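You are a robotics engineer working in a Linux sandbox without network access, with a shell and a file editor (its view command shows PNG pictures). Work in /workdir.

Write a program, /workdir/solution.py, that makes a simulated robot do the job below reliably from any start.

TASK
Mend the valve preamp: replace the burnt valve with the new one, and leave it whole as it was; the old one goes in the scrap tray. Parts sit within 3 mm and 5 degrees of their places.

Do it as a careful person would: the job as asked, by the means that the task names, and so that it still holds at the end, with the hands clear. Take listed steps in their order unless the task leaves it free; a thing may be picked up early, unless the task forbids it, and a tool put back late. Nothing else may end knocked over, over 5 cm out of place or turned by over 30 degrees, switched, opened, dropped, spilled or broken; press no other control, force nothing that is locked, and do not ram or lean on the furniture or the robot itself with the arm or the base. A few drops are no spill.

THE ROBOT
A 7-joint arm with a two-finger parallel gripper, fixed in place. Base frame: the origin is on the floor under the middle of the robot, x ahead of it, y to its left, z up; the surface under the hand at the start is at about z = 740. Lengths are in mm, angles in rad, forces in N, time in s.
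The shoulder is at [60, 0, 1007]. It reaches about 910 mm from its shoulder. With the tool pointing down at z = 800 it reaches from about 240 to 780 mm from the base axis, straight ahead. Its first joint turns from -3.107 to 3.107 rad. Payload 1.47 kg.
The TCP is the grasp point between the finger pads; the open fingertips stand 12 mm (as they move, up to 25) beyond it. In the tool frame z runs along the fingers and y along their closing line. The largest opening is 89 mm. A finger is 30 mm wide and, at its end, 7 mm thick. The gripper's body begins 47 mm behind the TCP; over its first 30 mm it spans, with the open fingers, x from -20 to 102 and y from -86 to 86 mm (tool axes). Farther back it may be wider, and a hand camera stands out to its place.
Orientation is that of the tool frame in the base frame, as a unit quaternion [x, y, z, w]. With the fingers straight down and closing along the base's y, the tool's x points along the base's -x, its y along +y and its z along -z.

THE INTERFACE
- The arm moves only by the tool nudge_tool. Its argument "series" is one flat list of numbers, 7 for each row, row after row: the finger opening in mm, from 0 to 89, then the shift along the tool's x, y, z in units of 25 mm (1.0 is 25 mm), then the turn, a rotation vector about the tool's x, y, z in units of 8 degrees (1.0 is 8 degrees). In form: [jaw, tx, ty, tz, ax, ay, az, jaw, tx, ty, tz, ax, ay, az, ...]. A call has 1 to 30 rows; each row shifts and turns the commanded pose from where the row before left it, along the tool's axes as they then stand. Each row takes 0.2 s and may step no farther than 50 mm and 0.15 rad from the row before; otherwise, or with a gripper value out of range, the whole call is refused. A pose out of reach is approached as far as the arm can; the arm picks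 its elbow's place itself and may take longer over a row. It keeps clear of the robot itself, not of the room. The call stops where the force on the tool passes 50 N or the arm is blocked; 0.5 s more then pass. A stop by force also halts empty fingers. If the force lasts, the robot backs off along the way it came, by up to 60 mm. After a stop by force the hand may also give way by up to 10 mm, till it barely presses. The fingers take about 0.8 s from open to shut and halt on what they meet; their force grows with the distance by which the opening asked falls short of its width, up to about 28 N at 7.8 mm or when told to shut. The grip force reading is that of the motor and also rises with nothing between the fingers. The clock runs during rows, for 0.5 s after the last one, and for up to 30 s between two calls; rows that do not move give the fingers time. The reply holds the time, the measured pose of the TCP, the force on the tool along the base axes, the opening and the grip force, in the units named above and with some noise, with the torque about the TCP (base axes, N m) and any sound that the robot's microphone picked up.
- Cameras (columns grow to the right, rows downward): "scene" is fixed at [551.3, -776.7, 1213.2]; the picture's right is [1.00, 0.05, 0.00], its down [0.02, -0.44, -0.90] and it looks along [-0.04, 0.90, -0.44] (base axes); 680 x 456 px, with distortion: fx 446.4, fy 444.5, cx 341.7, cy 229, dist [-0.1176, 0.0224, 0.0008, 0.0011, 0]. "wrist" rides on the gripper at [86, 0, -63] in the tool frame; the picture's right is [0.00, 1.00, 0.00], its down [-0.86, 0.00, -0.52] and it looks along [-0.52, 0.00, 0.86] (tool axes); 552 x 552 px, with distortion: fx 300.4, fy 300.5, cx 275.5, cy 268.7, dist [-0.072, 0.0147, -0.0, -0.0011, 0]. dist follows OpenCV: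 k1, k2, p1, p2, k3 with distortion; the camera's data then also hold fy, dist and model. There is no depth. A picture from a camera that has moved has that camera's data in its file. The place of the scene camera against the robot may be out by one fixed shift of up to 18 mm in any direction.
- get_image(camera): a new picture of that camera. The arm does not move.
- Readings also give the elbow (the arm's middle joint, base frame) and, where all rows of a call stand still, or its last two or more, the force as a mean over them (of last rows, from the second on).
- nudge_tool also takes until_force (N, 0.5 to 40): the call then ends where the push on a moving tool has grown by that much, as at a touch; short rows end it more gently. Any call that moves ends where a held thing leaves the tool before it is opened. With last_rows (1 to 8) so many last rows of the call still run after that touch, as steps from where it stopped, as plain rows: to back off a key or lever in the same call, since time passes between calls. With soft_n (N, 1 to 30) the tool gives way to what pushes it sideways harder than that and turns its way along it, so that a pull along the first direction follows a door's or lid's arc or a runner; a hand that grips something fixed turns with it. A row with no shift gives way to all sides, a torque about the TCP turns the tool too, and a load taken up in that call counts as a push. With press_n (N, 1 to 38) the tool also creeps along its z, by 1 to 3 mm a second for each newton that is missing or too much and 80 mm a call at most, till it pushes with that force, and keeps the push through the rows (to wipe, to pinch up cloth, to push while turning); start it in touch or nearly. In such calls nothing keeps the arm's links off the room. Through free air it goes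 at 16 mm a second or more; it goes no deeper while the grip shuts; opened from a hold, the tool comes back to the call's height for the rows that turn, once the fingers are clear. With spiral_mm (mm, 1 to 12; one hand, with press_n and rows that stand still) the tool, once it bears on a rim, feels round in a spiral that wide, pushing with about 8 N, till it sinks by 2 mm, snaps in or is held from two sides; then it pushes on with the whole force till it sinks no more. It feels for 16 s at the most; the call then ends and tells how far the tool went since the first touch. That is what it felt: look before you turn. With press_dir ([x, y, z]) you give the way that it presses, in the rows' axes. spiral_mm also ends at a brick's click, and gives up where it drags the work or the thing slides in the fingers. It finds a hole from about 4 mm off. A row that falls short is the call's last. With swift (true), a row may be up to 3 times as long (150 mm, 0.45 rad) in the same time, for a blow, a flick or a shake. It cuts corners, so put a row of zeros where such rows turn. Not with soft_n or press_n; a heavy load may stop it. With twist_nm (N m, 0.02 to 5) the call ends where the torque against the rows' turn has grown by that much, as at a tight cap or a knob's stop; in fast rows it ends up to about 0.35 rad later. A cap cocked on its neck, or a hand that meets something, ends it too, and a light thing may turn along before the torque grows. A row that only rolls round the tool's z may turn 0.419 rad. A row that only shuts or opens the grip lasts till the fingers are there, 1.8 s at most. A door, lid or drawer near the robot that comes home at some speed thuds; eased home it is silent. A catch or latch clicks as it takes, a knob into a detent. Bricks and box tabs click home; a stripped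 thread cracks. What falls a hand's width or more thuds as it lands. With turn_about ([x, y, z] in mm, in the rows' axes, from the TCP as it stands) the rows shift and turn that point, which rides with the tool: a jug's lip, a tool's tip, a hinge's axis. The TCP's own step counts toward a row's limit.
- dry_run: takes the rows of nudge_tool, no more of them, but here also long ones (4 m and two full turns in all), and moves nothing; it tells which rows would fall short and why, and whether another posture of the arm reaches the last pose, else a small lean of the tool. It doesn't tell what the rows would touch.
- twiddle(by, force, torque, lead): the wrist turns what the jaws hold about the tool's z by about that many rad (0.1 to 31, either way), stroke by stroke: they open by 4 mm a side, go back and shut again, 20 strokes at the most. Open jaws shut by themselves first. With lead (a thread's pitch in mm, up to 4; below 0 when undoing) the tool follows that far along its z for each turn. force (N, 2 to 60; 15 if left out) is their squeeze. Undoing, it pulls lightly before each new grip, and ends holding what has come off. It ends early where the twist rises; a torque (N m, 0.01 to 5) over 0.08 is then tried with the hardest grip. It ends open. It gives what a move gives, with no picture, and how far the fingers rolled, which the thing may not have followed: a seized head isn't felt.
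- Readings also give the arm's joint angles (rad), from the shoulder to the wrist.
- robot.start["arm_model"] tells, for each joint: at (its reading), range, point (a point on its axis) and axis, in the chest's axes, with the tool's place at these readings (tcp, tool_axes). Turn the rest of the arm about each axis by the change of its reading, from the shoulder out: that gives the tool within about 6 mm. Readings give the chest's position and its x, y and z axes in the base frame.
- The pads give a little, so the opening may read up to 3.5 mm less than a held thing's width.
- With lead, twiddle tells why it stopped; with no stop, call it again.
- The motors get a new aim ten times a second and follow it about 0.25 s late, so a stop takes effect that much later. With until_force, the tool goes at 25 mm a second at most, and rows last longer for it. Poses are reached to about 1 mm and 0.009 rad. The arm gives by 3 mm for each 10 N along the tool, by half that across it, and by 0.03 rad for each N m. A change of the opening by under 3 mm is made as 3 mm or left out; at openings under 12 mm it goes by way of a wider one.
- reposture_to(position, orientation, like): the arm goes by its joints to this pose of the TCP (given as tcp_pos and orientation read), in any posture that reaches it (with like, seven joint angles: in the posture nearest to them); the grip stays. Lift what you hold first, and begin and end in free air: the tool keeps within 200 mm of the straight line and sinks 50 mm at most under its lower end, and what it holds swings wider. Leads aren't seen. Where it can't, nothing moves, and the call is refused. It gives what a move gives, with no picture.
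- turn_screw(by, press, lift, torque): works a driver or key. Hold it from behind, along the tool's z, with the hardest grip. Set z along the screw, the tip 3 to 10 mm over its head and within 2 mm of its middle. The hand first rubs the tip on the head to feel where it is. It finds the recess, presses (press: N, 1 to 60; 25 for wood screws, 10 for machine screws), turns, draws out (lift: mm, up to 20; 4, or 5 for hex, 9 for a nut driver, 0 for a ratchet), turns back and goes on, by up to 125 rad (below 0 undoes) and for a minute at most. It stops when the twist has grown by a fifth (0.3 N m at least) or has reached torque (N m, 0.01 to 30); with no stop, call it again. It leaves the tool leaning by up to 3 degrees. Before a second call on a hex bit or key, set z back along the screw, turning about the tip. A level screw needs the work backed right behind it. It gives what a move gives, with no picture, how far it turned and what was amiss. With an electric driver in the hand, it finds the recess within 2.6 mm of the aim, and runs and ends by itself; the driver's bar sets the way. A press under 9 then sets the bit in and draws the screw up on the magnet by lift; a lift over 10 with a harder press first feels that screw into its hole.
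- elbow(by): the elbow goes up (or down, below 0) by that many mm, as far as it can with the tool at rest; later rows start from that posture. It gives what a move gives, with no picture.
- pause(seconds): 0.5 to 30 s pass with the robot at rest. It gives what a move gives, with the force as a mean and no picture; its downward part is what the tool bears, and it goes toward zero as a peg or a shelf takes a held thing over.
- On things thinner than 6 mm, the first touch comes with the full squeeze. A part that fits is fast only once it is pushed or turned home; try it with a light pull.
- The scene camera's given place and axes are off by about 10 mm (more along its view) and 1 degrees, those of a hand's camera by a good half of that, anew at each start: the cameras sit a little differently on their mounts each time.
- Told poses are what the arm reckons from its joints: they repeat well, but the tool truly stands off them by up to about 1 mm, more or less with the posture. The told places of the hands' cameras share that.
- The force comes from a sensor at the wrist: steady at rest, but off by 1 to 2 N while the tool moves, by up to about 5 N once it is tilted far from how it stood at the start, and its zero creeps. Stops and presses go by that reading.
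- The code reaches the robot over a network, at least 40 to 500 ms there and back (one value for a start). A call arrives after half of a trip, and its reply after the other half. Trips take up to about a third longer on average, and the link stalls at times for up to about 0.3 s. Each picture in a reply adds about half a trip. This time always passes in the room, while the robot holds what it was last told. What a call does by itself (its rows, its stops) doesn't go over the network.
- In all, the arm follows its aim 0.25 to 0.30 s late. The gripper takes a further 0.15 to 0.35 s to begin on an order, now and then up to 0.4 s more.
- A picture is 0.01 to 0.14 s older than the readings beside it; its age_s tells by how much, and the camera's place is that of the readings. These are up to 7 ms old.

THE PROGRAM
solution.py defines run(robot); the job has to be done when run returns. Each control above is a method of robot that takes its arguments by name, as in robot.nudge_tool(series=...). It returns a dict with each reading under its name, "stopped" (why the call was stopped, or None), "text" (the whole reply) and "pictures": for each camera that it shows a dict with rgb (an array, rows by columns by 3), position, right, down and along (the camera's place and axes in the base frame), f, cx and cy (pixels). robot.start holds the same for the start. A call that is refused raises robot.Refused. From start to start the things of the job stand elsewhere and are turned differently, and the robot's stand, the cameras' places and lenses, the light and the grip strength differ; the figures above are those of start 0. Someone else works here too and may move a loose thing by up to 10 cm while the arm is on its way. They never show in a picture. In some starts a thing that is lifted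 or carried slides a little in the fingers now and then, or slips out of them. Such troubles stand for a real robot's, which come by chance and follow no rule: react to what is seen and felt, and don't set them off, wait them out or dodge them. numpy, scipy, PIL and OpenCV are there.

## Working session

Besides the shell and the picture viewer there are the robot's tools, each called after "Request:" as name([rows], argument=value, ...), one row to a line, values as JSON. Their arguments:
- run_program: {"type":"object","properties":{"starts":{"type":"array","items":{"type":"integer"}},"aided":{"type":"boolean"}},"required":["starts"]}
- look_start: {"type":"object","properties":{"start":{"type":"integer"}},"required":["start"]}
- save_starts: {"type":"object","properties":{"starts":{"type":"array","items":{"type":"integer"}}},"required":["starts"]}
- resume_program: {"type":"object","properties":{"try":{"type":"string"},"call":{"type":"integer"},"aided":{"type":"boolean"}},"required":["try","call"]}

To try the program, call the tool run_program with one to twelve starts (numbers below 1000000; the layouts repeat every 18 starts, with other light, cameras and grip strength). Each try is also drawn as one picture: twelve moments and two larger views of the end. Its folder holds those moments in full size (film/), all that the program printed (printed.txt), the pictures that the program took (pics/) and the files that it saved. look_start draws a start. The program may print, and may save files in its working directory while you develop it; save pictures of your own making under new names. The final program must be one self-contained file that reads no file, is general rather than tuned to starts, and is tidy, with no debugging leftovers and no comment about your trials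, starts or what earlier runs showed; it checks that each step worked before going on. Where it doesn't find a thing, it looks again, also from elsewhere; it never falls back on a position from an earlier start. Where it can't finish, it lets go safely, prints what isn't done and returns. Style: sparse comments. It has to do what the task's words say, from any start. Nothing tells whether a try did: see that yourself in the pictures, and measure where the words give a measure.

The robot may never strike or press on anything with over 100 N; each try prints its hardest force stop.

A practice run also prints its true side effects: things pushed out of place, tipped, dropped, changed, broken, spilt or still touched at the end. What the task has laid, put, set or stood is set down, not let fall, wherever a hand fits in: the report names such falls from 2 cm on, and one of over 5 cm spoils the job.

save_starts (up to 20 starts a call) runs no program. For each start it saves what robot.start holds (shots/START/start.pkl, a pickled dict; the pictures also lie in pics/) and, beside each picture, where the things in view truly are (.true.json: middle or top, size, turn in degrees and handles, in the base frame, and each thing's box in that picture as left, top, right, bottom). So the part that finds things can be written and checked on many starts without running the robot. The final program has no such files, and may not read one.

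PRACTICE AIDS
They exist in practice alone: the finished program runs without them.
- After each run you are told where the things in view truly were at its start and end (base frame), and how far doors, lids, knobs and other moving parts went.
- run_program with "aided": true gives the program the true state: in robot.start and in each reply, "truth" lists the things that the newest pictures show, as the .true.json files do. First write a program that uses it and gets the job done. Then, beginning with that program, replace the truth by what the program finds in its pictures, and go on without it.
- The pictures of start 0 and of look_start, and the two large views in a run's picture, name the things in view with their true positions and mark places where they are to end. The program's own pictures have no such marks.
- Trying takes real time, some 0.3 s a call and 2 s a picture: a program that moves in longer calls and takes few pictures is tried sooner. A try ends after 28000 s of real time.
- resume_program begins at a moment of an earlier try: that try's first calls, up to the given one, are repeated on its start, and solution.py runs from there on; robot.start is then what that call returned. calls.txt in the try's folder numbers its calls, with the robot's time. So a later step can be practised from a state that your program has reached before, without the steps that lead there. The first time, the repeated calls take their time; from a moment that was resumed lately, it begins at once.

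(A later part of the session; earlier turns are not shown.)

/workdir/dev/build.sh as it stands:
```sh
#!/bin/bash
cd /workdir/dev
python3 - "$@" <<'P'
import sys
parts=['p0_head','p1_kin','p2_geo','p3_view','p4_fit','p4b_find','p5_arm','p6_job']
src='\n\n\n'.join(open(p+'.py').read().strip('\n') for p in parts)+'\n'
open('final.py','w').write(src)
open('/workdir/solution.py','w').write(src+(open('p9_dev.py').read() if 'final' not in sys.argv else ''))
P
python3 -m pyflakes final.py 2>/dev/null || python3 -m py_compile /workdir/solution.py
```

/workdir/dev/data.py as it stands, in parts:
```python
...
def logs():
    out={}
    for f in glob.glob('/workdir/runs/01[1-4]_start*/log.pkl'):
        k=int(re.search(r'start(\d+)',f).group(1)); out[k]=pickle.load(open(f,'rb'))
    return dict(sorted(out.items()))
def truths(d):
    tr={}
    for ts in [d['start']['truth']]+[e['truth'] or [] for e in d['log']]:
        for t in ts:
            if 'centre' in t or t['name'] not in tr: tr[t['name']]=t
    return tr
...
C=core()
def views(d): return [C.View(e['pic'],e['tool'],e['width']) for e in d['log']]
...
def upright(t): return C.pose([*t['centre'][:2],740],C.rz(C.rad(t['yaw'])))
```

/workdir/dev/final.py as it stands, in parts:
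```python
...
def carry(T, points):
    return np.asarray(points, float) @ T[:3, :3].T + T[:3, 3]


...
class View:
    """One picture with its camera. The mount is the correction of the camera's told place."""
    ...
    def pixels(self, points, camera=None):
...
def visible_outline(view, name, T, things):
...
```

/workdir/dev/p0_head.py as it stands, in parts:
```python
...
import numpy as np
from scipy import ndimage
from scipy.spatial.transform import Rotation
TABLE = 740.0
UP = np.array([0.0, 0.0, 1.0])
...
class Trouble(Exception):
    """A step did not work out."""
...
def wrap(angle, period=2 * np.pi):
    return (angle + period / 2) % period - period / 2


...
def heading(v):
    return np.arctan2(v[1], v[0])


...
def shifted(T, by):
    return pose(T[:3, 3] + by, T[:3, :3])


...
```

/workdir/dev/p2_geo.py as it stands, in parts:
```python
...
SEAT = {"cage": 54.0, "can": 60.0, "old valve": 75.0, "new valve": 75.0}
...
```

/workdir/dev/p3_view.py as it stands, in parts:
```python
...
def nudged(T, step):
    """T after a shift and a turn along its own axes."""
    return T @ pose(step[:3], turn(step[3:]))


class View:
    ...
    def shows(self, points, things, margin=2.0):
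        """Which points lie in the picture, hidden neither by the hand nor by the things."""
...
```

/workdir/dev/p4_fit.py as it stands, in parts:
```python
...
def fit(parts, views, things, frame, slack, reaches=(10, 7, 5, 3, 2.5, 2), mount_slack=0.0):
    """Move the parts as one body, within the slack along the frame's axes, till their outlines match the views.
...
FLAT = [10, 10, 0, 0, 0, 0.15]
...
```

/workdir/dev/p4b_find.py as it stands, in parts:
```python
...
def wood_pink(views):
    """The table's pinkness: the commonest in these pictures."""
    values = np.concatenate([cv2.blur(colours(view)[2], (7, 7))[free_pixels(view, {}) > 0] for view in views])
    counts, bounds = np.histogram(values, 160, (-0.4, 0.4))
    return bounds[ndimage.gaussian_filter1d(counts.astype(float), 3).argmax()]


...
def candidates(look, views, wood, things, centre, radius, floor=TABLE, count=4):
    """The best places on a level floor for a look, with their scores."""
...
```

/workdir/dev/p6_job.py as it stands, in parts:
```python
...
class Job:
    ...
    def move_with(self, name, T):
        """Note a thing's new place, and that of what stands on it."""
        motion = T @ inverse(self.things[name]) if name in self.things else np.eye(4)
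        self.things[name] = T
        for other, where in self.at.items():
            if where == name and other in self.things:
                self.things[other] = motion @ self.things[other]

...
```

```bash
cd /workdir; cat dev/p6_job.py
```

```text
# ---------------------------------------------------------------- grasps

SPINS = rad(np.arange(0, 360, 15))
OPENING = {"cage": 50.0, "can": 62.0, "old valve": 50.0, "new valve": 50.0}
WIDTH = {"cage": 26.0, "can": 41.0, "old valve": 29.0, "new valve": 29.0}
HEIGHT = {"cage": 122.0, "can": 86.0, "old valve": 66.0, "new valve": 66.0}
# Heights over its seat at which a part may catch on the way down.
CATCHES = {"cage": (92, 6), "can": (81, 35, 15), "old valve": (14,), "new valve": (14,)}


def hold(name, tilt, spin=0.0, depth=15.0):
    """Tool pose in a thing's frame, tilted from its axis, with a corner of the pads that deep past the axis."""
    R = ry(tilt) @ rx(np.pi)
    side = 1 if tilt >= 0 else -1
    corner = R @ [-15 * side * (1 if abs(tilt) <= np.pi / 2 else -1), 0, 24.5]
    along = np.interp(abs(tilt), rad([0, 30, 45, 60, 75, 90, 91, 110]), [31, 38, 42, 48, 52, 52, 24, 28])
    along += {"cage": 73.5, "can": 20}.get(name, 0)
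    return pose(rotation=rz(spin)) @ pose([-side * depth, 0, along] - corner, R)


def standing_holds(name, tilts, depth=15.0):
    return [(hold(name, rad(tilt), spin, depth), cost) for tilt, cost in tilts for spin in SPINS]


def lying_holds(name, tilts, rolls=(0,)):
    return [(hold(name, rad(tilt), rad(roll) + np.pi * (tilt < 0), 12.5 - 0.33 * abs(roll)), cost + abs(roll) / 12)
            for tilt, cost in tilts for roll in rolls]


def laid(ground, grasp, roll=0.0):
    """Pose of a valve that lies at a place with the hand above it."""
    return ground @ LYING @ pose(rotation=rz(roll - heading(-grasp[:3, 2])))


def centred(in_hand, name):
    """The pads bring a round thing's axis into the plane between them."""
    middle = carry(in_hand, (HEIGHT[name] - 22) * UP) * [1, 0, 1]
    axis = in_hand[:3, 2]
    R = turn(np.cross(axis, unit(axis * [1, 0, 1]))) @ in_hand[:3, :3]
    return pose(middle - (HEIGHT[name] - 22) * R[:, 2], R)


def ground_of(T, floor):
    """The place on a floor of a valve that lies there."""
    return pose([*carry(T, 26 * UP)[:2], floor], rz(heading(T[:3, 2])))


# ---------------------------------------------------------------- the job

class Job:
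    def __init__(self, robot):
        self.robot = robot
        self.arm = Arm(robot)
        self.things = self.arm.things
        self.at = {"cage": "preamp", "can": "preamp", "old valve": "preamp", "new valve": "table"}
        self.fast = {"cage", "can", "old valve"}
        self.wood = 0.0
        self.overview = []

    # ------------------------------------------------------------ looking

    def bearing(self, T):
        return heading(T[:3, 3] - self.arm.kin.shoulder)

    def seat(self, name):
        return shifted(self.things["preamp"], SEAT[name] * UP)

    def move_with(self, name, T):
        """Note a thing's new place, and that of what stands on it."""
        motion = T @ inverse(self.things[name]) if name in self.things else np.eye(4)
        self.things[name] = T
        for other, where in self.at.items():
            if where == name and other in self.things:
                self.things[other] = motion @ self.things[other]

    def scenery(self, name=None):
        """What may hide a thing, the load of the hand included."""
        things = without(self.things, name)
        if self.arm.held not in (None, name):
            things[self.arm.held] = self.arm.tool @ self.arm.in_hand
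        return things

    def search(self, name, look, views, centre, radius, floor=TABLE, ignore=()):
        """Places where the views show a thing, the likeliest first, with their scores and outline shares."""
        hiding = without(self.scenery(name), *ignore)
        rest = LYING if "valve" in look else np.eye(4)
        found = []
        for score, ground in candidates(look, views, self.wood, hiding, centre, radius, floor):
            motion, share = fit({name: ground @ rest}, views, self.scenery(name), ground, FLAT)
            found.append((score, share, motion @ ground))
        return sorted(found, key=lambda f: -f[0] ** 2 * (0.3 + f[1]))

    def look_down(self, azimuth, reach=580):
        target = [*(self.arm.kin.shoulder + reach * rz(azimuth)[:, 0])[:2], TABLE]
        self.overview.append(self.arm.look(target, 470, (90, 78), azimuth + np.pi, 0.3))

    def find_preamp(self):
        arm = self.arm
        scene = arm.picture("scene")
        _, guess = candidates("preamp", [scene], wood_pink([scene]), {}, np.array([300.0, 0.0]), 750, count=1)[0]
        middle = self.bearing(guess @ pose([50, 12, 0]))
        self.things.clear()
        self.overview = []
        for azimuths in (middle + np.array([-0.55, 0, 0.55]), (-1.4, -0.7, 0, 0.7, 1.4)):
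            for azimuth in azimuths:
                self.look_down(azimuth)
            self.wood = wood_pink(self.overview)
            for _, P in candidates("preamp", self.overview, self.wood, {}, np.array([300.0, 0.0]), 700):
                if candidates("cage", self.overview, self.wood, {}, P[:2, 3], 25, TABLE + SEAT["cage"])[0][0] > 0.7:
                    self.things["preamp"] = P
                    self.things.update({name: self.seat(name) for name in ("cage", "can", "old valve")})
                    return
        raise Trouble("the preamp is not in sight")

    def calibrate(self):
        """Find the hand camera's true place, and the preamp's, from views all round the cage."""
        arm, P = self.arm, self.things["preamp"]
        views = list(self.overview)
        for spin in (2.1, 0, -2.1):
            arm.travel(pose(P[:3, 3] + 240 * UP, rz(self.bearing(P) + np.pi + spin) @ DOWN))
            views.append(arm.picture())
        loose = [6, 6, 9, 0.015, 0.015, 0.015]
        rng = np.random.default_rng(0)
        for attempt in range(25):
            for view in views:
                view.mount = arm.mount + rng.normal(size=6) * loose * (attempt > 0)
            motion = np.eye(4)
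            for names, reaches in ((["cage"], (24, 16, 10, 6, 4)), (["cage", "preamp"], (8, 5, 3, 2, 2))):
                things = {name: motion @ T for name, T in self.things.items()}
                step, share = fit({name: things[name] for name in names}, views, things, P, FLAT, reaches, loose)
                motion = step @ motion
            if share > 0.7:
                arm.mount = views[0].mount
                self.move_with("preamp", motion @ P)
                return
        raise Trouble("the views of the preamp do not agree")

    def find_the_rest(self):
        P = self.things["preamp"]
        for name, look, radius, least in (("leaflet", "leaflet", 700, 0.55), ("tray", "tray", 650, 0.75),
                                          ("holder", "holder", 650, 0.8)):
            for offset, reach in ((0.3, 750), (-0.3, 750), (1.1, 580), (-1.1, 580), (None, None)):
                score, share, T = self.search(name, look, self.overview, P[:2, 3], radius)[0]
                if score > least and share > 0.35:
                    self.things[name] = T
                    break
                if offset is None:
                    raise Trouble(f"the {name} is not in sight")
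                self.look_down(self.bearing(P) + offset, reach)
        self.hunt("new valve", P[:3, 3], 600, self.overview)

    def hunt(self, name, centre, radius, views=()):
        """Find a valve that lies on the table."""
        views = list(views)
        for offset in (0, 0.35, -0.35, 0.9, -0.9):
            if offset or not views:
                self.look_down(self.bearing(pose(centre)) + offset)
                views.append(self.overview[-1])
            tried = []
            for score, _, ground in self.search(name, "valve", views, centre[:2], radius):
                if score > 0.55 and all(apart(ground, T) > 40 for T in tried):
                    tried.append(ground)
                    if self.inspect_lying(name, ground[:3, 3], 130):
                        return
        raise Trouble(f"the {name} is not in sight")

    def inspect_lying(self, name, centre, radius, floor=TABLE):
        try:
            view = self.arm.look([*centre[:2], floor + 16], 210, things=without(self.things, name))
        except Trouble:
            return False
        score, share, ground = self.search(name, "near valve", [view], centre[:2], radius, floor)[0]
        if score > 0.78 and share > 0.45:
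            self.things[name] = ground @ LYING
            self.at[name] = "table"
            return True
        return False

    def relocate(self, name):
        """Look for a thing that stands on the table, near where it was."""
        was = self.things[name]
        riders = [other for other, where in self.at.items() if where == name]
        height = {"preamp": 54, "cage": 110, "can": 86}.get(name, 22)
        distance = 380 if name == "preamp" else 290
        azimuth, sector = None, np.pi
        for extra in (0, 60, 120):
            view = self.arm.look(was[:3, 3] + height * UP, distance + extra, azimuth=azimuth, sector=sector,
                                 things=without(self.things, name, *riders))
            score, share, T = self.search(name, name, [view], was[:2, 3], 130 + extra, ignore=riders)[0]
            if score > 0.62 and share > 0.55:
                spin = heading(T[:3, 0]) - heading(was[:3, 0])
                spin = 0 if name == "can" else wrap(spin, 2 * np.pi / LOOKS[name][1])
                self.move_with(name, pose(T[:3, 3], rz(heading(was[:3, 0]) + spin)))
                return
            azimuth, sector = heading(view.camera[:3, 2]) + np.pi, 2.0
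        raise Trouble(f"the {name} is not in sight")

    def confirm(self, name, view):
        """Refine the place of a thing in a near view. False if it is not there."""
        T = self.things[name]
        parts, frame, slack, least = {name: T}, T, [3, 3, 0.7, 0, 0, 0.04], 0.55
        if name == "preamp":
            inside = [other for other, where in self.at.items() if where == "preamp"]
            parts.update({} if "cage" in inside else {"plate": T} if inside else {"plate": T, "socket": T})
            parts.update({other: self.things[other] for other in ("cage", "can") if other in inside and other in self.fast})
            if "cage" in parts:
                parts.pop("can", None)
        elif "valve" in name:
            least = 0.3
            if self.at[name] == "table":
                frame = ground_of(T, TABLE)
            else:
                slack = [1, 1, 0.7, 0, 0, 0]
        elif name == "can":
            slack = [3, 3, 0.7, 0, 0, 0]
        motion, share = fit(parts, [view], self.scenery(name), frame, slack, (12, 8, 5, 3, 2.5, 2))
        if share < least or apart(motion @ frame, frame) > 8:
            return False
        self.move_with(name, motion @ T)
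        return True

    def follow(self, view):
        """See how the load sits in the hand, which it may have slid in."""
        arm, name = self.arm, self.arm.held
        T, pads = view.tool @ arm.in_hand, view.tool @ pose([0, 0, 10])
        spin = 0.02 if name == "cage" else 0.003

        def match(start, slack, reaches):
            motion, share = fit({name: start @ T}, [view], {}, pads, slack, reaches)
            return share, motion @ start @ T

        share, best = match(np.eye(4), [1, 0.4, 1, 0.003, 0.015, spin], (6, 4, 3, 2, 2))
        starts = [shifted(nudged(pads, np.array([x, 0, 0, 0, pivot, 0])), along * T[:3, 2]) @ inverse(pads)
                  for x in (-5, 0, 5) for along in (-16, -10, -4, 2, 8) for pivot in (-0.2, -0.07, 0.07, 0.2)]
        slid = max((match(start, [4, 0.4, 4, 0.003, 0.1, 3 * spin], (12, 7, 4, 3, 2)) for start in starts),
                   key=lambda m: m[0])
        if slid[0] > share + 0.1:
            share, best = slid
        arm.in_hand = inverse(view.tool) @ best
        return share

    def read_stripe(self, azimuths):
        """Look at the standing new valve from these sides till its stripe is seen."""
        name = "new valve"
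        for azimuth in azimuths:
            T = self.things[name]
            try:
                view = self.arm.look(T[:3, 3] + 22 * UP, 150, (48, 58, 38), heading(T[:3, 1]) + azimuth, 0.55,
                                     without(self.things, name), 1.5)
            except Trouble:
                continue
            if not (self.confirm(self.at[name], view) and self.confirm(name, view)):
                raise Trouble("the new valve is not where it was")
            angle, contrast = stripe_angle(view, self.things[name], self.scenery(name))
            if contrast > 0.45:
                self.things[name] = self.things[name] @ pose(rotation=rz(angle))
                return True
        return False

    # ------------------------------------------------------------ planning

    def spots(self, room, count=8):
        """Bare places on the table within easy reach, away from the things and from the ways to them."""
        shoulder, P = self.arm.kin.shoulder, self.things["preamp"]
        chart = Chart(self.overview, self.wood, {}, P[:2, 3], 600, 10)
        bare = cv2.medianBlur(chart.layer("table", TABLE, 0.0), 3) > 0.4
        rim_gap = 10 * ndimage.distance_transform_edt(bare)
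        points = np.dstack([chart.grid, np.full(bare.shape, TABLE + 15)])
        clear = gap(points, self.things, table=False)
        reach = np.linalg.norm(chart.grid - shoulder[:2], axis=2)
        cost = (np.linalg.norm(chart.grid - P[:2, 3], axis=2) / 300 + ramp(clear, room + 110, room) * 2
                + ramp(rim_gap, room + 70, room) + ramp(reach, 560, 700) * 3 + ramp(reach, 380, 280) * 3)
        for name in ("holder", "tray"):
            way = self.things[name][:2, 3] - chart.grid
            cost += 2.5 * ramp(np.linalg.norm(way - 90 * unit(self.things[name][:2, 3] - shoulder[:2]), axis=2), 260, 120)
        cost[(rim_gap < room) | (clear < room + 10)] = np.inf
        found = []
        while len(found) < count and np.isfinite(cost.min()):
            k = np.unravel_index(cost.argmin(), cost.shape)
            found.append((np.r_[chart.grid[k], TABLE], cost[k]))
            cost[np.linalg.norm(chart.grid - chart.grid[k], axis=2) < 60] = np.inf
        return found

    def rate(self, poses, name, things, lift):
        """How awkward it is to work at each of these tool poses and to rise from there."""
        unique, back = np.unique(np.round(poses, 5) + 0.0, axis=0, return_inverse=True)
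        q, cost = self.arm.kin.solve(unique)
        for height in (0, 0.4 * lift, lift):
            ok = np.flatnonzero(np.isfinite(cost))
            if len(ok):
                q[ok], awkward = self.arm.kin.solve([shifted(T, height * UP) for T in unique[ok]], q[ok])
                fingers, rest = self.arm.clearance(q[ok], OPENING[name], things)
                cost[ok] += np.where((fingers < 1.5) | (rest < 7), np.inf,
                                     0.2 * awkward + ramp(rest, 30, 7) + 0.5 * ramp(fingers, 10, 2))
        return cost[back.ravel()]

    def lift_for(self, name, where):
        return CATCHES[name][0] + 28 if where in ("preamp", "holder") else 45

    def plan(self, name, holds, where, targets):
        """The best grasp and target. targets(grasp) lists poses of the thing with their costs."""
        arm = self.arm
        if arm.held == name:
            holds = [(inverse(arm.in_hand), 0.0)]
        else:
            costs = self.rate(np.array([self.things[name] @ G for G, _ in holds]), name, self.things,
                              self.lift_for(name, self.at[name]))
            holds = [(G, cost + extra) for (G, extra), cost in zip(holds, costs) if np.isfinite(cost)]
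        options = [(G, T, cost + extra) for G, cost in holds for T, extra in targets(G)]
        if options:
            costs = self.rate(np.array([T @ G for G, T, _ in options]), name, without(self.things, name),
                              self.lift_for(name, where)) + [cost for _, _, cost in options]
            if np.isfinite(costs.min()):
                return options[costs.argmin()][:2]
        raise NoWay(f"the hand cannot take the {name} to the {where}")

    # ------------------------------------------------------------ handling

    def pick(self, name, grasp):
        arm, where = self.arm, self.at[name]
        arm.grip(OPENING[name])
        arm.travel(shifted(self.things[name] @ grasp, 40 * UP))
        view = arm.picture()
        for thing in ([where] if where in self.things else []) + ([] if name in self.fast else [name]):
            if not self.confirm(thing, view):
                raise Trouble(f"the {thing} is not where it was")
        goal = self.things[name] @ grasp
        arm.settle(shifted(goal, 30 * UP), 1.0)
        arm.expect(arm.line(goal, 6, until_force=8))
        arm.settle(goal, 0.7)
        arm.grip(0)
        if abs(arm.width - WIDTH[name]) > 4:
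            raise Trouble(f"the fingers did not close on the {name}")
        arm.held, arm.in_hand = name, centred(inverse(arm.tool) @ self.things.pop(name), name)
        self.at[name] = "hand"
        self.fast.discard(name)
        arm.expect(arm.line(shifted(arm.aim, 16 * UP), 2.5))
        arm.expect(arm.line(shifted(arm.aim, (self.lift_for(name, where) - 16) * UP), 12))

    def hover(self, name, where, target):
        """Carry the load over its target and check both. Returns the target as seen from there."""
        arm = self.arm
        arm.travel(shifted(target @ inverse(arm.in_hand), self.lift_for(name, where) * UP))
        view = arm.picture()
        self.follow(view)
        if where in self.things:
            was = self.things[where]
            if not self.confirm(where, view):
                self.relocate(where)
                raise Trouble(f"the {where} was not where it had been")
            target = self.things[where] @ inverse(was) @ target
        return target

    def lower(self, target, catches=(), force=5):
        """Lower the load by touch. Where it catches on a rim, feel round for the way in."""
        arm = self.arm
        goal = target @ inverse(arm.in_hand)
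        offsets = [radius * rz(2 * np.pi * k / n)[:, 0] for radius, n in ((1.3, 6), (2.6, 12)) for k in range(n)]
        offset = np.zeros(3)

        def sink(height, step):
            return arm.line(shifted(arm.aim, (goal[2, 3] + height - arm.aim[2, 3]) * UP), step, until_force=force)

        arm.settle(shifted(goal, (arm.aim[2, 3] - goal[2, 3]) * UP), 1.0)
        stages = [catch + 5 for catch in catches or (4,)] + [-7]
        while True:
            height = next(h for h in stages if h < arm.tool[2, 3] - goal[2, 3] - 2 or h < 0)
            stopped = sink(height, 2 if height < 0 else 4)
            arm.check_load()
            above = arm.tool[2, 3] - goal[2, 3]
            if not stopped and height < 0:
                raise Trouble(f"nothing bears the {arm.held}")
            if not stopped:
                arm.settle(shifted(goal, height * UP + offset))
            elif above < 4 or not catches and above < 10:
                return
            elif offsets and catches:
                offset = offsets.pop(0)
                arm.line(shifted(arm.aim, 3.5 * UP))
                arm.settle(shifted(goal, (above + 3.5) * UP + offset))
            else:
                raise Trouble(f"the {arm.held} does not go down")

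    def release(self, where):
        arm, name = self.arm, self.arm.held
        self.things[name] = arm.tool @ arm.in_hand
        self.at[name] = where
        arm.held = None
        arm.grip(OPENING[name])
        arm.expect(arm.line(shifted(arm.aim, 60 * UP), 15))

    def transfer(self, name, holds, where, targets):
        grasp, target = self.plan(name, holds, where, targets)
        if self.arm.held != name:
            self.pick(name, grasp)
            _, target = self.plan(name, None, where, targets)
        target = self.hover(name, where, target)
        self.arm.sounds = ""
        self.lower(target, CATCHES[name] if where in ("preamp", "holder") else (), 7 if where == "preamp" else 4)
        self.release(where)
        self.things[name] = pose([*self.things[name][:2, 3], target[2, 3]], target[:3, :3])

    # ------------------------------------------------------------ the steps

    def upright_holds(self, name):
        tilts = {"cage": [(0, 0)], "can": [(0, 0), (15, 2), (-15, 2.5), (30, 3)]}.get(
            name, [(0, 0), (12, 0.5), (24, 1), (36, 1.6), (-12, 1.2), (-24, 2), (-36, 3)])
        return standing_holds(name, tilts)

    def park(self, name):
        spots = self.spots(70 if name == "cage" else 45)
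        R = rz(heading(self.things["preamp"][:3, 0]))
        self.transfer(name, self.upright_holds(name), "table", lambda G: [
            (pose(place, rz(spin) @ R), cost + 0.3 * abs(spin)) for place, cost in spots for spin in (0, 0.8, -0.8)])

    def scrap(self):
        name = "old valve"
        tilts = [(45, 0), (35, 0.6), (55, 0.6)]
        holds = standing_holds(name, tilts, 11) if self.at[name] != "table" else lying_holds(name, tilts + [(70, 0), (90, 0)])
        self.transfer(name, holds, "tray", lambda G: [
            (laid(self.things["tray"] @ pose(4 * UP, rz(spin)), G, roll), abs(np.sin(spin)) + 6 * abs(roll))
            for spin in SPINS for roll in (0, 0.17, -0.17)])

    def stand_up(self):
        name, holder = "new valve", self.things["holder"]
        outward = self.bearing(holder)
        try:
            self.transfer(name, lying_holds(name, [(45, 0), (35, 0.8), (52, 0.8)]), "holder", lambda G: [
                (pose(holder[:3, 3] + 22 * UP, rz(spin)), 0.8 * np.sin(spin - outward)) for spin in SPINS])
        except NoWay:
            self.lay_handy()

    def lay_handy(self):
        """Lay the new valve where the hand can take it aslant."""
        name, spots = "new valve", self.spots(60)
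        holds = lying_holds(name, [(90, 0), (-90, 0), (70, 0.2), (-70, 0.2), (110, 0.5), (-110, 0.5), (50, 0.3)],
                            (0, 10, -10, 20, -20))

        def targets(G):
            roll = wrap(heading(-G[:3, 2])) if self.arm.held is None else 0
            return [(laid(pose(place, rz(self.bearing(pose(place)) + np.pi + spin)), G, roll), cost + 0.5 * abs(spin))
                    for place, cost in spots for spin in (0, 0.6, -0.6)]

        self.transfer(name, holds, "table", targets)
        self.locate(name)

    def put_in(self, name):
        if name == "new valve" and self.at[name] == "holder" and not self.read_stripe((0, 1.2, -1.2, 2.4, -2.4)):
            self.transfer(name, self.upright_holds(name), "holder", lambda G: [
                (self.spun(name, spin), 3 - abs(spin)) for spin in (0.7, 1.1, 1.5, 2, 2.5)])
            return
        self.transfer(name, self.upright_holds(name), "preamp", lambda G: [(self.seat(name), 0)])

    def spun(self, name, spin):
        T = self.things[name] if name in self.things else self.arm.tool @ self.arm.in_hand
        return pose(self.things["holder"][:3, 3] + 22 * UP, rz(heading(T[:3, 0]) + spin))

    def push_home(self, name):
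        arm = self.arm
        if name == "new valve":
            if not self.read_stripe((0, 0, 0.8, -0.8)):
                raise Trouble("the stripe is not in sight")
            if abs(wrap(heading(self.things[name][:3, 0]) - heading(self.things["preamp"][:3, 0]))) > rad(2.5):
                self.put_in(name)
                return
        opening = 20.0 if name == "can" else 0.0
        top = self.seat(name)[:3, 3] + (HEIGHT[name] + finger_length(opening)) * UP
        poses = np.array([pose(top, rz(spin) @ DOWN) for spin in SPINS])
        swing = [np.linalg.norm(turn_of(T[:3, :3].T @ arm.aim[:3, :3])) for T in poses]
        goal = poses[np.argmin(self.rate(poses, name, without(self.things, name), 40) + swing)]
        arm.travel(shifted(goal, 25 * UP))
        arm.grip(opening)
        arm.settle(shifted(goal, 8 * UP), 0.7)
        for force in (3, 19, 8, 7):
            if force > 3 and "snap" in arm.sounds:
                break
            arm.line(shifted(arm.aim, -14 * UP), 2 if force == 3 else 1, until_force=force)
        arm.line(shifted(arm.aim, 8 * UP), 3)
        arm.line(shifted(arm.aim, 35 * UP), 15)
        if "snap" not in arm.sounds:
            raise Trouble(f"the {name} did not snap home")
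        self.fast.add(name)
        self.things[name] = self.seat(name)

    def locate(self, name):
        """Look afresh for a loose thing."""
        where, T = self.at[name], self.things[name]
        if where in self.things:
            self.relocate(where)
        elif "valve" not in name:
            self.relocate(name)
        else:
            centre = carry(T, 26 * UP)
            if not self.inspect_lying(name, centre, 130):
                del self.things[name]
                self.hunt(name, centre, 350)

    def next_step(self):
        at = self.at
        if at["old valve"] != "tray":
            if at["new valve"] in ("table", "hand"):
                return "new valve", self.stand_up
            for name in ("cage", "can"):
                if at[name] != "table":
                    return name, lambda: self.park(name)
            return "old valve", self.scrap
        for name in ("new valve", "can", "cage"):
            if name in self.fast:
                continue
            if at[name] == "preamp":
                return name, lambda: self.push_home(name)
            if name == "new valve" and at[name] == "table":
                return name, self.stand_up
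            return name, lambda: self.put_in(name)
        return None, None

    def work(self):
        self.find_preamp()
        self.calibrate()
        self.find_the_rest()
        for _ in range(30):
            name, step = self.next_step()
            if step is None:
                break
            step()
        self.arm.line(shifted(self.arm.aim, 80 * UP))


def run(robot):
    Job(robot).work()
```

```bash
cd /workdir; dev/build.sh; ls runs | tail -3
```

```text
013_start15
013_start16
013_start17
```

Request:
run_program(starts=[0], aided=true)

```text
start 0: the program ran to its end; ended at 26 s after 14 calls; force stops 0; side effects: none; picture: runs/014_start0/film.png
truly, at the start (base frame, mm): valve preamp middle [442.0, -6.0, 792.0], turned -105.0 degrees; new valve middle [485.0, 259.0, 755.0], turned -69.0 degrees; shield can middle [444.0, 45.0, 843.0], turned -105.0 degrees; guard cage middle [444.0, 45.0, 855.0], turned -105.0 degrees; scrap tray top [601.0, -271.0, 744.0], turned -67.0 degrees; valve holder middle [590.0, 220.0, 751.0], turned -90.0 degrees
truly, at the end (base frame, mm): valve preamp middle [442.0, -6.0, 792.0], turned -105.0 degrees; new valve middle [485.0, 259.0, 755.0], turned -69.0 degrees; shield can middle [444.0, 45.0, 843.0], turned -105.0 degrees; guard cage middle [444.0, 45.0, 855.0], turned -105.0 degrees; scrap tray top [601.0, -271.0, 744.0], turned -67.0 degrees; valve holder middle [590.0, 220.0, 751.0], turned -90.0 degrees; scrap tray middle [601.0, -271.0, 752.0], turned -67.0 degrees; preamp leaflet middle [867.0, 27.0, 873.0], turned -71.0 degrees
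== find_preamp() t=0 call 0
      [1] picture #0
      [4] picture #1
      [6] picture #2
      [8] picture #3
      [10] picture #4
      [12] picture #5
      [14] picture #6
   !! calibrate(): the views of the preamp do not agree
Traceback (most recent call last):
  File "solution.py", line 1402, in run
    try: _run(STATE['spy'])
         ~~~~^^^^^^^^^^^^^^
  File "solution.py", line 1339, in run
    Job(robot).work()
    ~~~~~~~~~~~~~~~^^
  File "solution.py", line 1328, in work
    self.calibrate()
    ~~~~~~~~~~~~~~^^
  File "solution.py", line 1372, in g
    try: r = f(self, *a, **k)
             ~^^^^^^^^^^^^^^^
  File "solution.py", line 945, in calibrate
    raise Trouble("the views of the preamp do not agree")
<run_path>.Trouble: the views of the preamp do not agree
END t=26 calls 14 pics 7 cpu 14
```

```bash
cd /workdir; cat dev/data.py; cat dev/t2.py; ls runs/014_start0 runs/014_start0/pics; cat runs/014_start0/calls.txt
```

```text
import sys,glob,pickle,json,re
sys.path.insert(0,'/workdir/dev')
import numpy as np
np.set_printoptions(precision=2,suppress=True,linewidth=200)
def logs():
    out={}
    for f in glob.glob('/workdir/runs/01[1-4]_start*/log.pkl'):
        k=int(re.search(r'start(\d+)',f).group(1)); out[k]=pickle.load(open(f,'rb'))
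    return dict(sorted(out.items()))
def truths(d):
    tr={}
    for ts in [d['start']['truth']]+[e['truth'] or [] for e in d['log']]:
        for t in ts:
            if 'centre' in t or t['name'] not in tr: tr[t['name']]=t
    return tr
import cv2
def core():
    g={}
    src=''.join(open(f'/workdir/dev/{n}.py').read()+'\n' for n in ['p0_head','p1_kin','p2_geo','p3_view','p4_fit','p4b_find'] if glob.glob(f'/workdir/dev/{n}.py'))
    open('/workdir/dev/_core.py','w').write(src)
    import _core
    return _core
C=core()
def views(d): return [C.View(e['pic'],e['tool'],e['width']) for e in d['log']]
def overlay(v,parts,things,centre=None,half=120,sc=3):
    im=cv2.resize(v.rgb[...,::-1].astype(np.uint8),None,fx=sc,fy=sc,interpolation=cv2.INTER_CUBIC)
    around={**things,**{n:T for n,T in parts.items() if n in C.SOLIDS}}
    for n,T in parts.items():
        rows=C.visible_outline(v,n,T,around)
        for u in v.pixels(C.carry(T,rows[:,:3])):
            cv2.circle(im,tuple(np.round(((u+0.5)*sc-0.5)*16).astype(int)),20,(0,255,0),-1,cv2.LINE_AA,4)
    if centre is not None:
        c=np.clip(v.pixels(np.array(centre,float)),half,v.size-half).astype(int)
        im=im[(c[1]-half)*sc:(c[1]+half)*sc,(c[0]-half)*sc:(c[0]+half)*sc]
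    return im
def sheet(ims,cols,out='/workdir/m.png'):
    h=max(i.shape[0] for i in ims); w=max(i.shape[1] for i in ims)
    ims=[cv2.copyMakeBorder(i,0,h-i.shape[0],0,w-i.shape[1],0) for i in ims]
    while len(ims)%cols: ims.append(np.zeros_like(ims[0]))
    cv2.imwrite(out,np.vstack([np.hstack(ims[i:i+cols]) for i in range(0,len(ims),cols)]))
def upright(t): return C.pose([*t['centre'][:2],740],C.rz(C.rad(t['yaw'])))
from data import *
def fit_dims(make,p0,obs,owner,reaches=(14,10,6,4,3,2,2),prior=5.):
    """obs: list of (view,T,things)"""
    p=np.array(p0,float)
    for reach in reaches:
        found=[]
        for v,T,things in obs:
            eye=C.carry(C.inverse(T),v.eye); rows=make(p,eye)
            seen=v.shows(C.carry(T,rows[:,:3]),things)
            for s in owner(p): seen&=~s.hides(eye,rows[:,:3],-0.35)
            if seen.sum(): found.append((v,T,eye,seen,*C.trace(v,rows[seen],T,reach)))
        def res(p): return np.concatenate([((v.pixels(C.carry(T,make(p,eye)[seen][:,:3]))-uv)*ac).sum(1) for v,T,eye,seen,uv,ac,tr in found])
        tr=np.concatenate([f[-1] for f in found]); r=res(p); J=np.array([res(p+0.01*e)-r for e in np.eye(len(p))]).T/0.01
        st=np.zeros(len(p))
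        for sc in reach*np.array([1,.6,.4,.3,.3]):
            w=tr/(1+((r+J@st)/sc)**2)**2
            st=-np.linalg.solve(J.T@(J*w[:,None])+np.eye(len(p))/prior**2,J.T@(w*r))
        p+=st
    r=r+J@st
    return p,np.mean(np.abs(r)<1),np.median(np.abs(r)),len(r)
def calibrated():
    out={}
    for k,d in logs().items():
        tr=truths(d); V=views(d); P=upright(tr['guard cage'])
        parts={'preamp':P,'cage':C.shifted(P,54*C.UP)}
        M,s=C.fit({'cage':parts['cage']},V[:5],{'preamp':P},P,C.FLAT,(24,16,10,6,4),[5,5,8,.015,.015,.015])
        parts={n:M@T for n,T in parts.items()}
        M,s=C.fit(parts,V[:5],{},P,C.FLAT,(8,5,3,2,2),[5,5,8,.015,.015,.015])
        parts={n:M@T for n,T in parts.items()}
        for v in V: v.mount=V[0].mount
        out[k]=(V,parts,tr,s,P)
    return out
if __name__=='__main__':
    D=calibrated()
    for k,(V,parts,tr,s,P) in D.items(): print(k,round(s,2),parts['preamp'][:3,3]-P[:3,3],V[0].mount[:3],np.degrees(V[0].mount[3:]))
    ob=lambda n,o,idx=range(5):[(V[i],parts[n],{o:parts[o]}) for V,parts,*_ in D.values() for i in idx]
    print('cap',fit_dims(lambda p,e:C.ring(p[0],p[1],C.LIGHT,p[2],p[3]),[28,90,110,-30],ob('preamp','cage'),lambda p:C.SOLIDS['preamp'][1:2]))
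    print('chassis',fit_dims(lambda p,e:C.rim(p[0],p[1],p[2],C.ANY,p[3],p[4],n=20),[240,150,54,50,12],ob('preamp','cage'),lambda p:C.SOLIDS['preamp'][1:3],(4,3,2,2)))
    print('roof',fit_dims(lambda p,e:C.rim(p[0],p[1],p[2],C.DARK,p[3],p[4]),[81,81,101,0,0],ob('cage','preamp'),lambda p:C.SOLIDS['cage'][1:],(4,3,2,2)))
    print('knob',fit_dims(lambda p,e:C.ring(p[0],p[1],C.YELLOW,p[2],p[3]),[26,122,0,0],ob('cage','preamp'),lambda p:[],(4,3,2,2)))
    print('trafo',fit_dims(lambda p,e:C.rim(p[0],p[1],p[2],C.DARK,p[3],p[4]),[64,76,102,122,35],ob('preamp','cage',range(2)),lambda p:[]))
    oh=[(V[i],upright(tr['valve holder']),parts) for V,parts,tr,*_ in D.values() for i in (0,1,7) if i<len(V)]
    print('holder',fit_dims(lambda p,e:C.rim(p[0],p[1],p[2],C.LIGHT,p[3],p[4]),[70,70,22,0,0],oh,lambda p:[],(4,3,2,2)))
    print('hole',fit_dims(lambda p,e:C.rim(p[0],p[1],22,C.DARK,p[2],p[3],n=5),[22,22,0,0],oh,lambda p:[],(4,3,2,2)))
    ot=[(V[i],upright(tr['scrap tray']),parts) for V,parts,tr,*_ in D.values() for i in (0,1,8) if i<len(V) and 'centre' in tr['scrap tray']]
    print('tray',fit_dims(lambda p,e:C.rim(p[0],p[1],p[2],C.YELLOW,p[3],p[4]),[140,100,25,0,0],ot,lambda p:[],(4,3,2,2)))
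runs/014_start0:
calls.txt
film
film.png
log.pkl
pics
printed.txt
solution.py

runs/014_start0/pics:
000_scene.json
000_scene.png
000_wrist.json
000_wrist.png
001_scene.json
001_scene.png
005_wrist.json
005_wrist.png
007_wrist.json
007_wrist.png
010_wrist.json
010_wrist.png
013_wrist.json
013_wrist.png
015_wrist.json
015_wrist.png
018_wrist.json
018_wrist.png
1 0.1 s get_image
2 5.4 s reposture_to
3 8.1 s reposture_to
4 8.2 s get_image
5 10.4 s reposture_to
6 10.4 s get_image
7 12.1 s reposture_to
8 12.1 s get_image
9 19.2 s reposture_to
10 19.2 s get_image
11 22.5 s reposture_to
12 22.5 s get_image
13 25.7 s reposture_to
14 25.8 s get_image
```

```bash
cd /workdir; sed -i 's/01\[1-4\]_start/01[1-3]_start/' dev/data.py; cat > dev/rl.py <<'E'
"""tools for logs of real runs"""
import sys,glob,pickle,importlib
sys.path.insert(0,'/workdir/dev')
import numpy as np, cv2
np.set_printoptions(precision=2,suppress=True,linewidth=200)
import final as C
def load(run):
    f=glob.glob('/workdir/runs/%s*/log.pkl'%run)[0]
    return pickle.load(open(f,'rb'))
def view(e):
    v=C.View(e['pic'],e['tool'] if e['camera']=='wrist' else None,e['width'])
    if e['camera']=='wrist': v.mount=e['mount']
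    return v
def overlay(v,parts,things={},centre=None,half=120,sc=2,colour=(0,255,0),im=None):
    if im is None: im=cv2.resize(v.rgb[...,::-1].astype(np.uint8),None,fx=sc,fy=sc,interpolation=cv2.INTER_CUBIC)
    around={**things,**{n:T for n,T in parts.items() if n in C.SOLIDS}}
    for n,T in parts.items():
        rows=C.visible_outline(v,n,T,around)
        for u in v.pixels(C.carry(T,rows[:,:3])):
            cv2.circle(im,tuple(np.round(((u+0.5)*sc-0.5)*16).astype(int)),16,colour,-1,cv2.LINE_AA,4)
    if centre is not None:
        c=np.clip(v.pixels(np.array(centre,float)),half,v.size-half).astype(int)
        im=im[int((c[1]-half)*sc):int((c[1]+half)*sc),int((c[0]-half)*sc):int((c[0]+half)*sc)]
    return im
def sheet(ims,cols,out='/workdir/m.png'):
    h=max(i.shape[0] for i in ims); w=max(i.shape[1] for i in ims)
    ims=[cv2.copyMakeBorder(i,0,h-i.shape[0],0,w-i.shape[1],0) for i in ims]
    while len(ims)%cols: ims.append(np.zeros_like(ims[0]))
    cv2.imwrite(out,np.vstack([np.hstack(ims[i:i+cols]) for i in range(0,len(ims),cols)]))
def show(L,idx,cols=3,sc=1):
    ims=[]
    for i in idx:
        e=L[i]; v=view(e); parts=dict(e['things'])
        if e['held']: parts[e['held']]=e['tool']@e['in_hand']
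        im=overlay(v,parts,sc=sc); cv2.putText(im,'%d %s'%(i,' '.join(s for s in e['stack'] if s not in('g','call','picture','run','<lambda>','work','look'))[-50:]),(4,16),0,0.5,(255,255,255),1); ims.append(im)
    sheet(ims,cols)
if __name__=='__main__':
    L=load(sys.argv[1]); idx=[int(a) for a in sys.argv[4:]] or range(len(L))
    show(L,idx,int(sys.argv[2]),float(sys.argv[3]))
E
rm -f m.png; python3 dev/rl.py 014_start0 3 1 1 2 3 4 5 6
```

```text
(no output)
```

View /workdir/m.png

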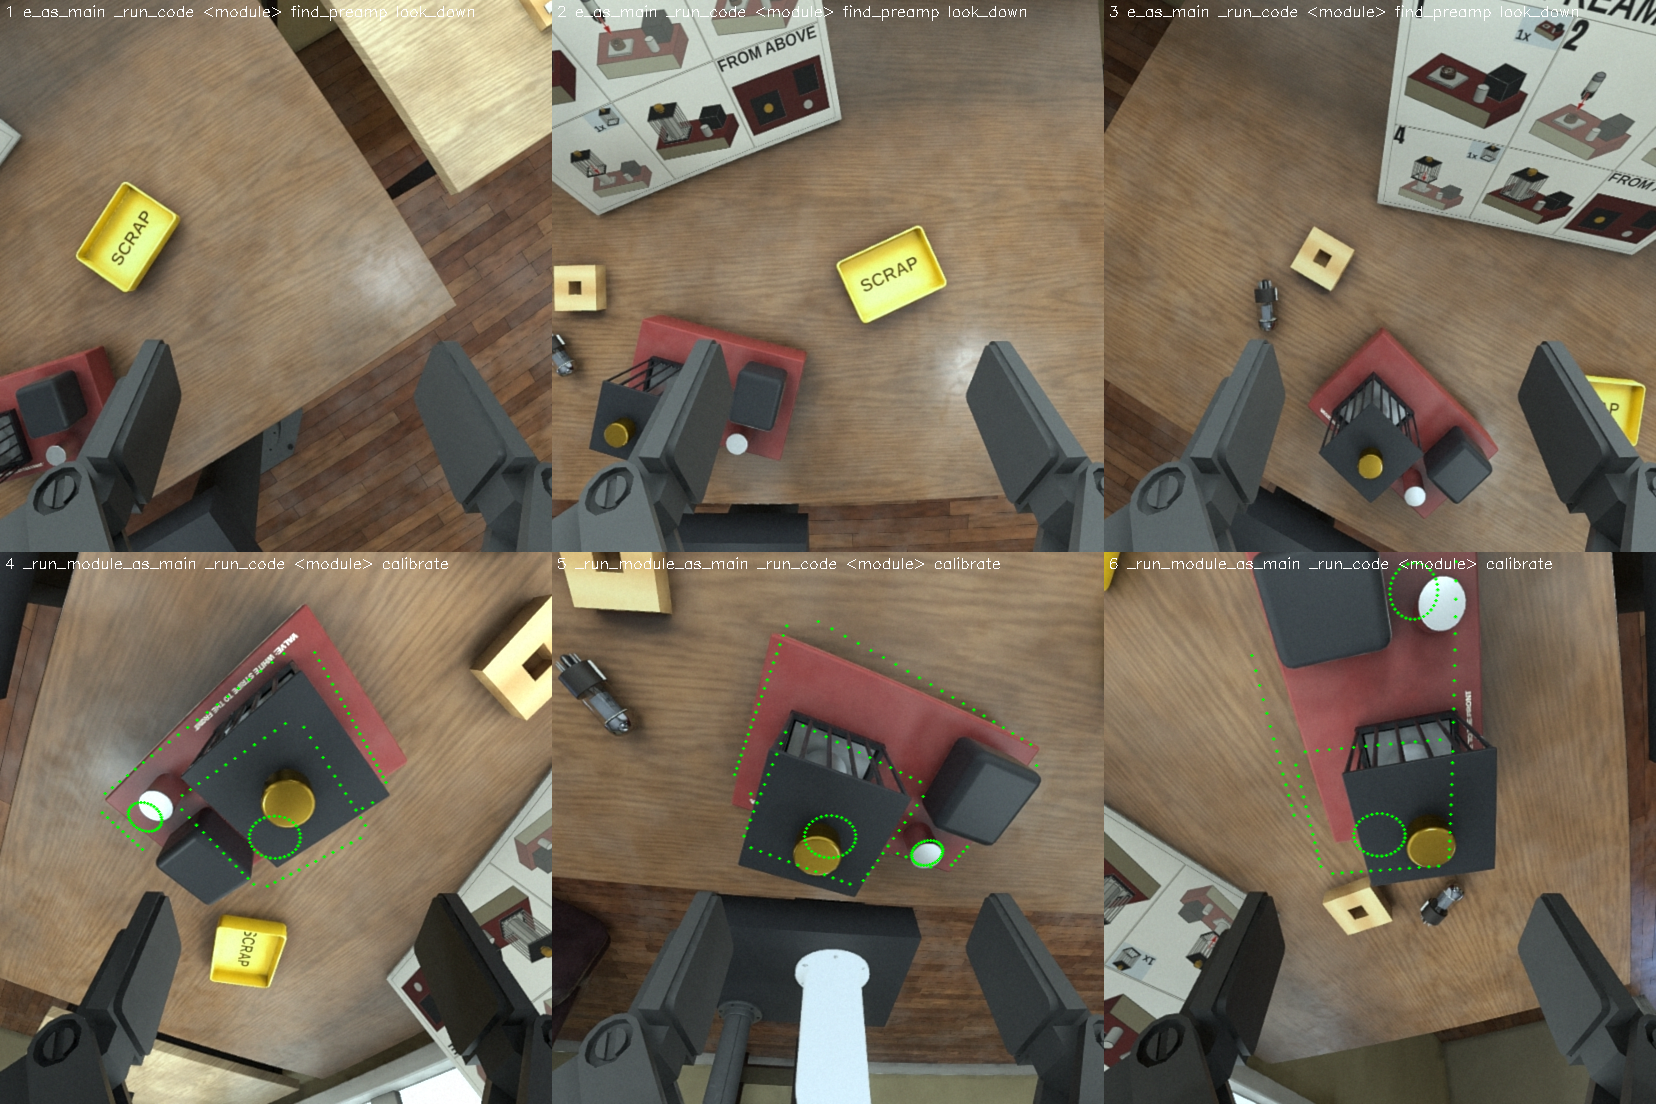

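```bash
cd /workdir; python3 - <<'E'
import re
p='dev/p6_job.py'; s=open(p).read()
a=s.index("        loose = [6, 6, 9, 0.015"); b=s.index("    def find_the_rest")
s=s[:a]+'''        share, arm.mount, P = agree(views, self.wood, P)
        self.move_with("preamp", P)
        if share < 0.7:
            raise Trouble("the views of the preamp do not agree")

'''+s[b:]
open(p,'w').write(s)
p='dev/p4b_find.py'; s=open(p).read()
s=s.rstrip('\n')+'''


def agree(views, wood, P):
    """The hand camera's mount and the preamp's pose that suit all views of the closed preamp, and how well."""
    loose = np.array([6, 6, 9, 0.015, 0.015, 0.015])
    knob = (SEAT["cage"] + 122) * UP
    sightings = []
    for view in views:
        view.mount = np.zeros(6)
        if view.shows(carry(P, [knob]), {}, 8)[0]:
            (score, T), = candidates("cage", [view], wood, {}, P[:2, 3], 50, TABLE + SEAT["cage"], 1)
            if score > 0.6:
                sightings.append((view, view.pixels(carry(T, 122 * UP))))

    def misses(x):
        place = carry(P, knob) + [*x[6:], 0]
        return np.concatenate([(view.pixels(place, nudged(view.told, x[:6] * loose)) - uv) / 3 for view, uv in sightings]
                              + [x[:6] / 2, x[6:] / 30])

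    x = optimize.least_squares(misses, np.zeros(8), loss="soft_l1").x
    rng = np.random.default_rng(0)
    for attempt in range(12):
        for view in views:
            view.mount = (x[:6] + rng.normal(size=6) * 0.05 * attempt) * loose
        T = shifted(P, [*x[6:], 0])
        for names, reaches in ((["cage"], (14, 10, 6, 4)), (["cage", "preamp"], (8, 5, 3, 2, 2))):
            things = {"preamp": T, "cage": shifted(T, SEAT["cage"] * UP)}
            motion, share = fit({name: things[name] for name in names}, views, things, T, FLAT, reaches, loose)
            T = motion @ T
        if share > 0.7:
            break
    return share, views[0].mount, T
'''
open(p,'w').write(s)
p='dev/p0_head.py'; s=open(p).read()
s=s.replace("from scipy import ndimage","from scipy import ndimage, optimize")
open(p,'w').write(s)
E
dev/build.sh; cat > dev/t10.py <<'E'
from rl import *
import data,time
L=load('014_start0'); V=[view(e) for e in L[1:7]]
s,m,T=C.agree(V,L[4]['wood'],L[4]['things']['preamp']); print(s,m,T[:3,3],np.degrees(C.heading(T[:3,0])))
rng=np.random.default_rng(1)
for k,d in data.logs().items():
    tr=data.truths(d); V=[C.View(e['pic'],e['tool'],e['width']) for e in d['log'][:5]]; P=data.upright(tr['guard cage']); w=C.wood_pink(V[:2])
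    for _ in range(2):
        t=time.time(); s,m,T=C.agree(V,w,C.nudged(P,np.array([*rng.uniform(-16,16,2),0,0,0,rng.uniform(-.08,.08)])))
        print(k,'%.2f'%s,m[:3],np.degrees(m[3:]),(T-P)[:3,3],'%.2f'%np.degrees(C.wrap(C.heading(T[:3,0])-C.heading(P[:3,0]))),'%.1fs'%(time.time()-t))
E
cd dev; python3 t10.py
```

```text
0.8492038643858498 [-8.38  1.13 -0.17  0.   -0.   -0.  ] [444.36  46.14 740.  ] -105.31036223079629
0 0.84 [-8.46  0.99  0.07] [ 0.2  -0.17 -0.38] [0.19 1.17 0.  ] -0.12 0.7s
0 0.84 [-8.47  1.    0.07] [ 0.2  -0.17 -0.38] [0.19 1.17 0.  ] -0.12 0.6s
1 0.81 [ 2.52 -2.36 -6.33] [-0.71 -0.36  0.07] [-0.34  1.02  0.  ] 0.22 0.7s
1 0.82 [ 2.52 -2.34 -6.34] [-0.71 -0.36  0.07] [-0.34  1.02  0.  ] 0.23 0.6s
2 0.81 [-0.13 -2.66  4.02] [0.03 0.02 0.56] [-1.28 -0.03  0.  ] 0.07 0.6s
2 0.82 [-0.13 -2.66  4.01] [0.03 0.02 0.56] [-1.29 -0.03  0.  ] 0.07 0.6s
3 0.81 [-1.67  3.35 -7.72] [ 0.31 -0.13 -0.32] [ 0.86 -0.73  0.  ] -0.03 0.6s
3 0.81 [-1.69  3.35 -7.72] [ 0.31 -0.13 -0.32] [ 0.85 -0.73  0.  ] -0.02 0.6s
4 0.86 [ -0.45  14.16 -20.89] [0.13 0.07 0.16] [-0.64  0.77  0.  ] -0.11 0.6s
4 0.86 [ -0.44  14.16 -20.89] [0.13 0.06 0.16] [-0.64  0.77  0.  ] -0.12 0.7s
5 0.86 [-1.09 -1.85  2.92] [0.45 0.34 0.02] [-1.92 -0.43  0.  ] -0.15 0.8s
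5 0.86 [-1.08 -1.87  2.92] [0.45 0.34 0.01] [-1.93 -0.44  0.  ] -0.15 0.8s
6 0.81 [ 0.76 -5.51 -0.62] [ 0.07 -0.17  0.34] [ 0.7  -1.93  0.  ] -0.29 0.9s
6 0.81 [ 0.76 -5.51 -0.62] [ 0.07 -0.17  0.34] [ 0.7  -1.93  0.  ] -0.29 0.8s
7 0.80 [-0.38  2.73  0.67] [ 0.19  0.57 -0.41] [0.75 0.05 0.  ] -0.13 0.7s
7 0.80 [-0.38  2.74  0.68] [ 0.19  0.57 -0.42] [0.75 0.05 0.  ] -0.13 0.6s
8 0.82 [  7.13  -0.36 -11.64] [ 0.52  0.16 -0.09] [ 0.11 -0.63  0.  ] 0.43 0.9s
8 0.82 [  7.14  -0.37 -11.63] [ 0.51  0.15 -0.09] [ 0.12 -0.63  0.  ] 0.43 0.8s
9 0.84 [ -3.92  -0.63 -10.51] [-0.07 -0.35 -0.33] [0.55 0.5  0.  ] 0.20 0.7s
9 0.84 [ -3.91  -0.62 -10.5 ] [-0.07 -0.35 -0.34] [0.55 0.5  0.  ] 0.20 0.7s
11 0.85 [-3.62  3.1  -2.17] [ 0.58 -0.05 -0.53] [0.33 0.28 0.  ] 0.08 0.8s
11 0.86 [-3.62  3.1  -2.16] [ 0.59 -0.05 -0.53] [0.33 0.28 0.  ] 0.08 0.6s
13 0.86 [ 7.02  0.35 -3.11] [0.16 0.06 0.09] [0.97 0.68 0.  ] 0.56 0.8s
13 0.86 [ 7.03  0.35 -3.1 ] [0.16 0.06 0.09] [0.97 0.68 0.  ] 0.56 0.6s
14 0.86 [-3.08 -0.16 -7.1 ] [-0.19 -0.36  0.16] [-0.13 -0.31  0.  ] -0.17 0.6s
14 0.85 [-3.08 -0.16 -7.11] [-0.19 -0.36  0.16] [-0.12 -0.3   0.  ] -0.17 0.6s
15 0.82 [-1.58 10.39 -0.56] [-0.15  0.35 -0.07] [0.13 0.96 0.  ] -0.41 0.8s
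15 0.82 [-1.56 10.38 -0.54] [-0.15  0.34 -0.07] [0.14 0.97 0.  ] -0.42 0.7s
16 0.87 [ 5.83  1.33 -1.67] [-0.22 -0.04 -0.55] [-0.22 -0.31  0.  ] -0.05 0.6s
16 0.87 [ 5.84  1.32 -1.68] [-0.22 -0.04 -0.55] [-0.22 -0.31  0.  ] -0.05 0.6s
17 0.79 [ 6.69  3.   -4.01] [ 0.65  0.01 -0.16] [-1.64 -0.56  0.  ] -0.39 0.6s
17 0.79 [ 6.69  3.   -4.01] [ 0.65  0.01 -0.16] [-1.64 -0.56  0.  ] -0.39 0.6s
```

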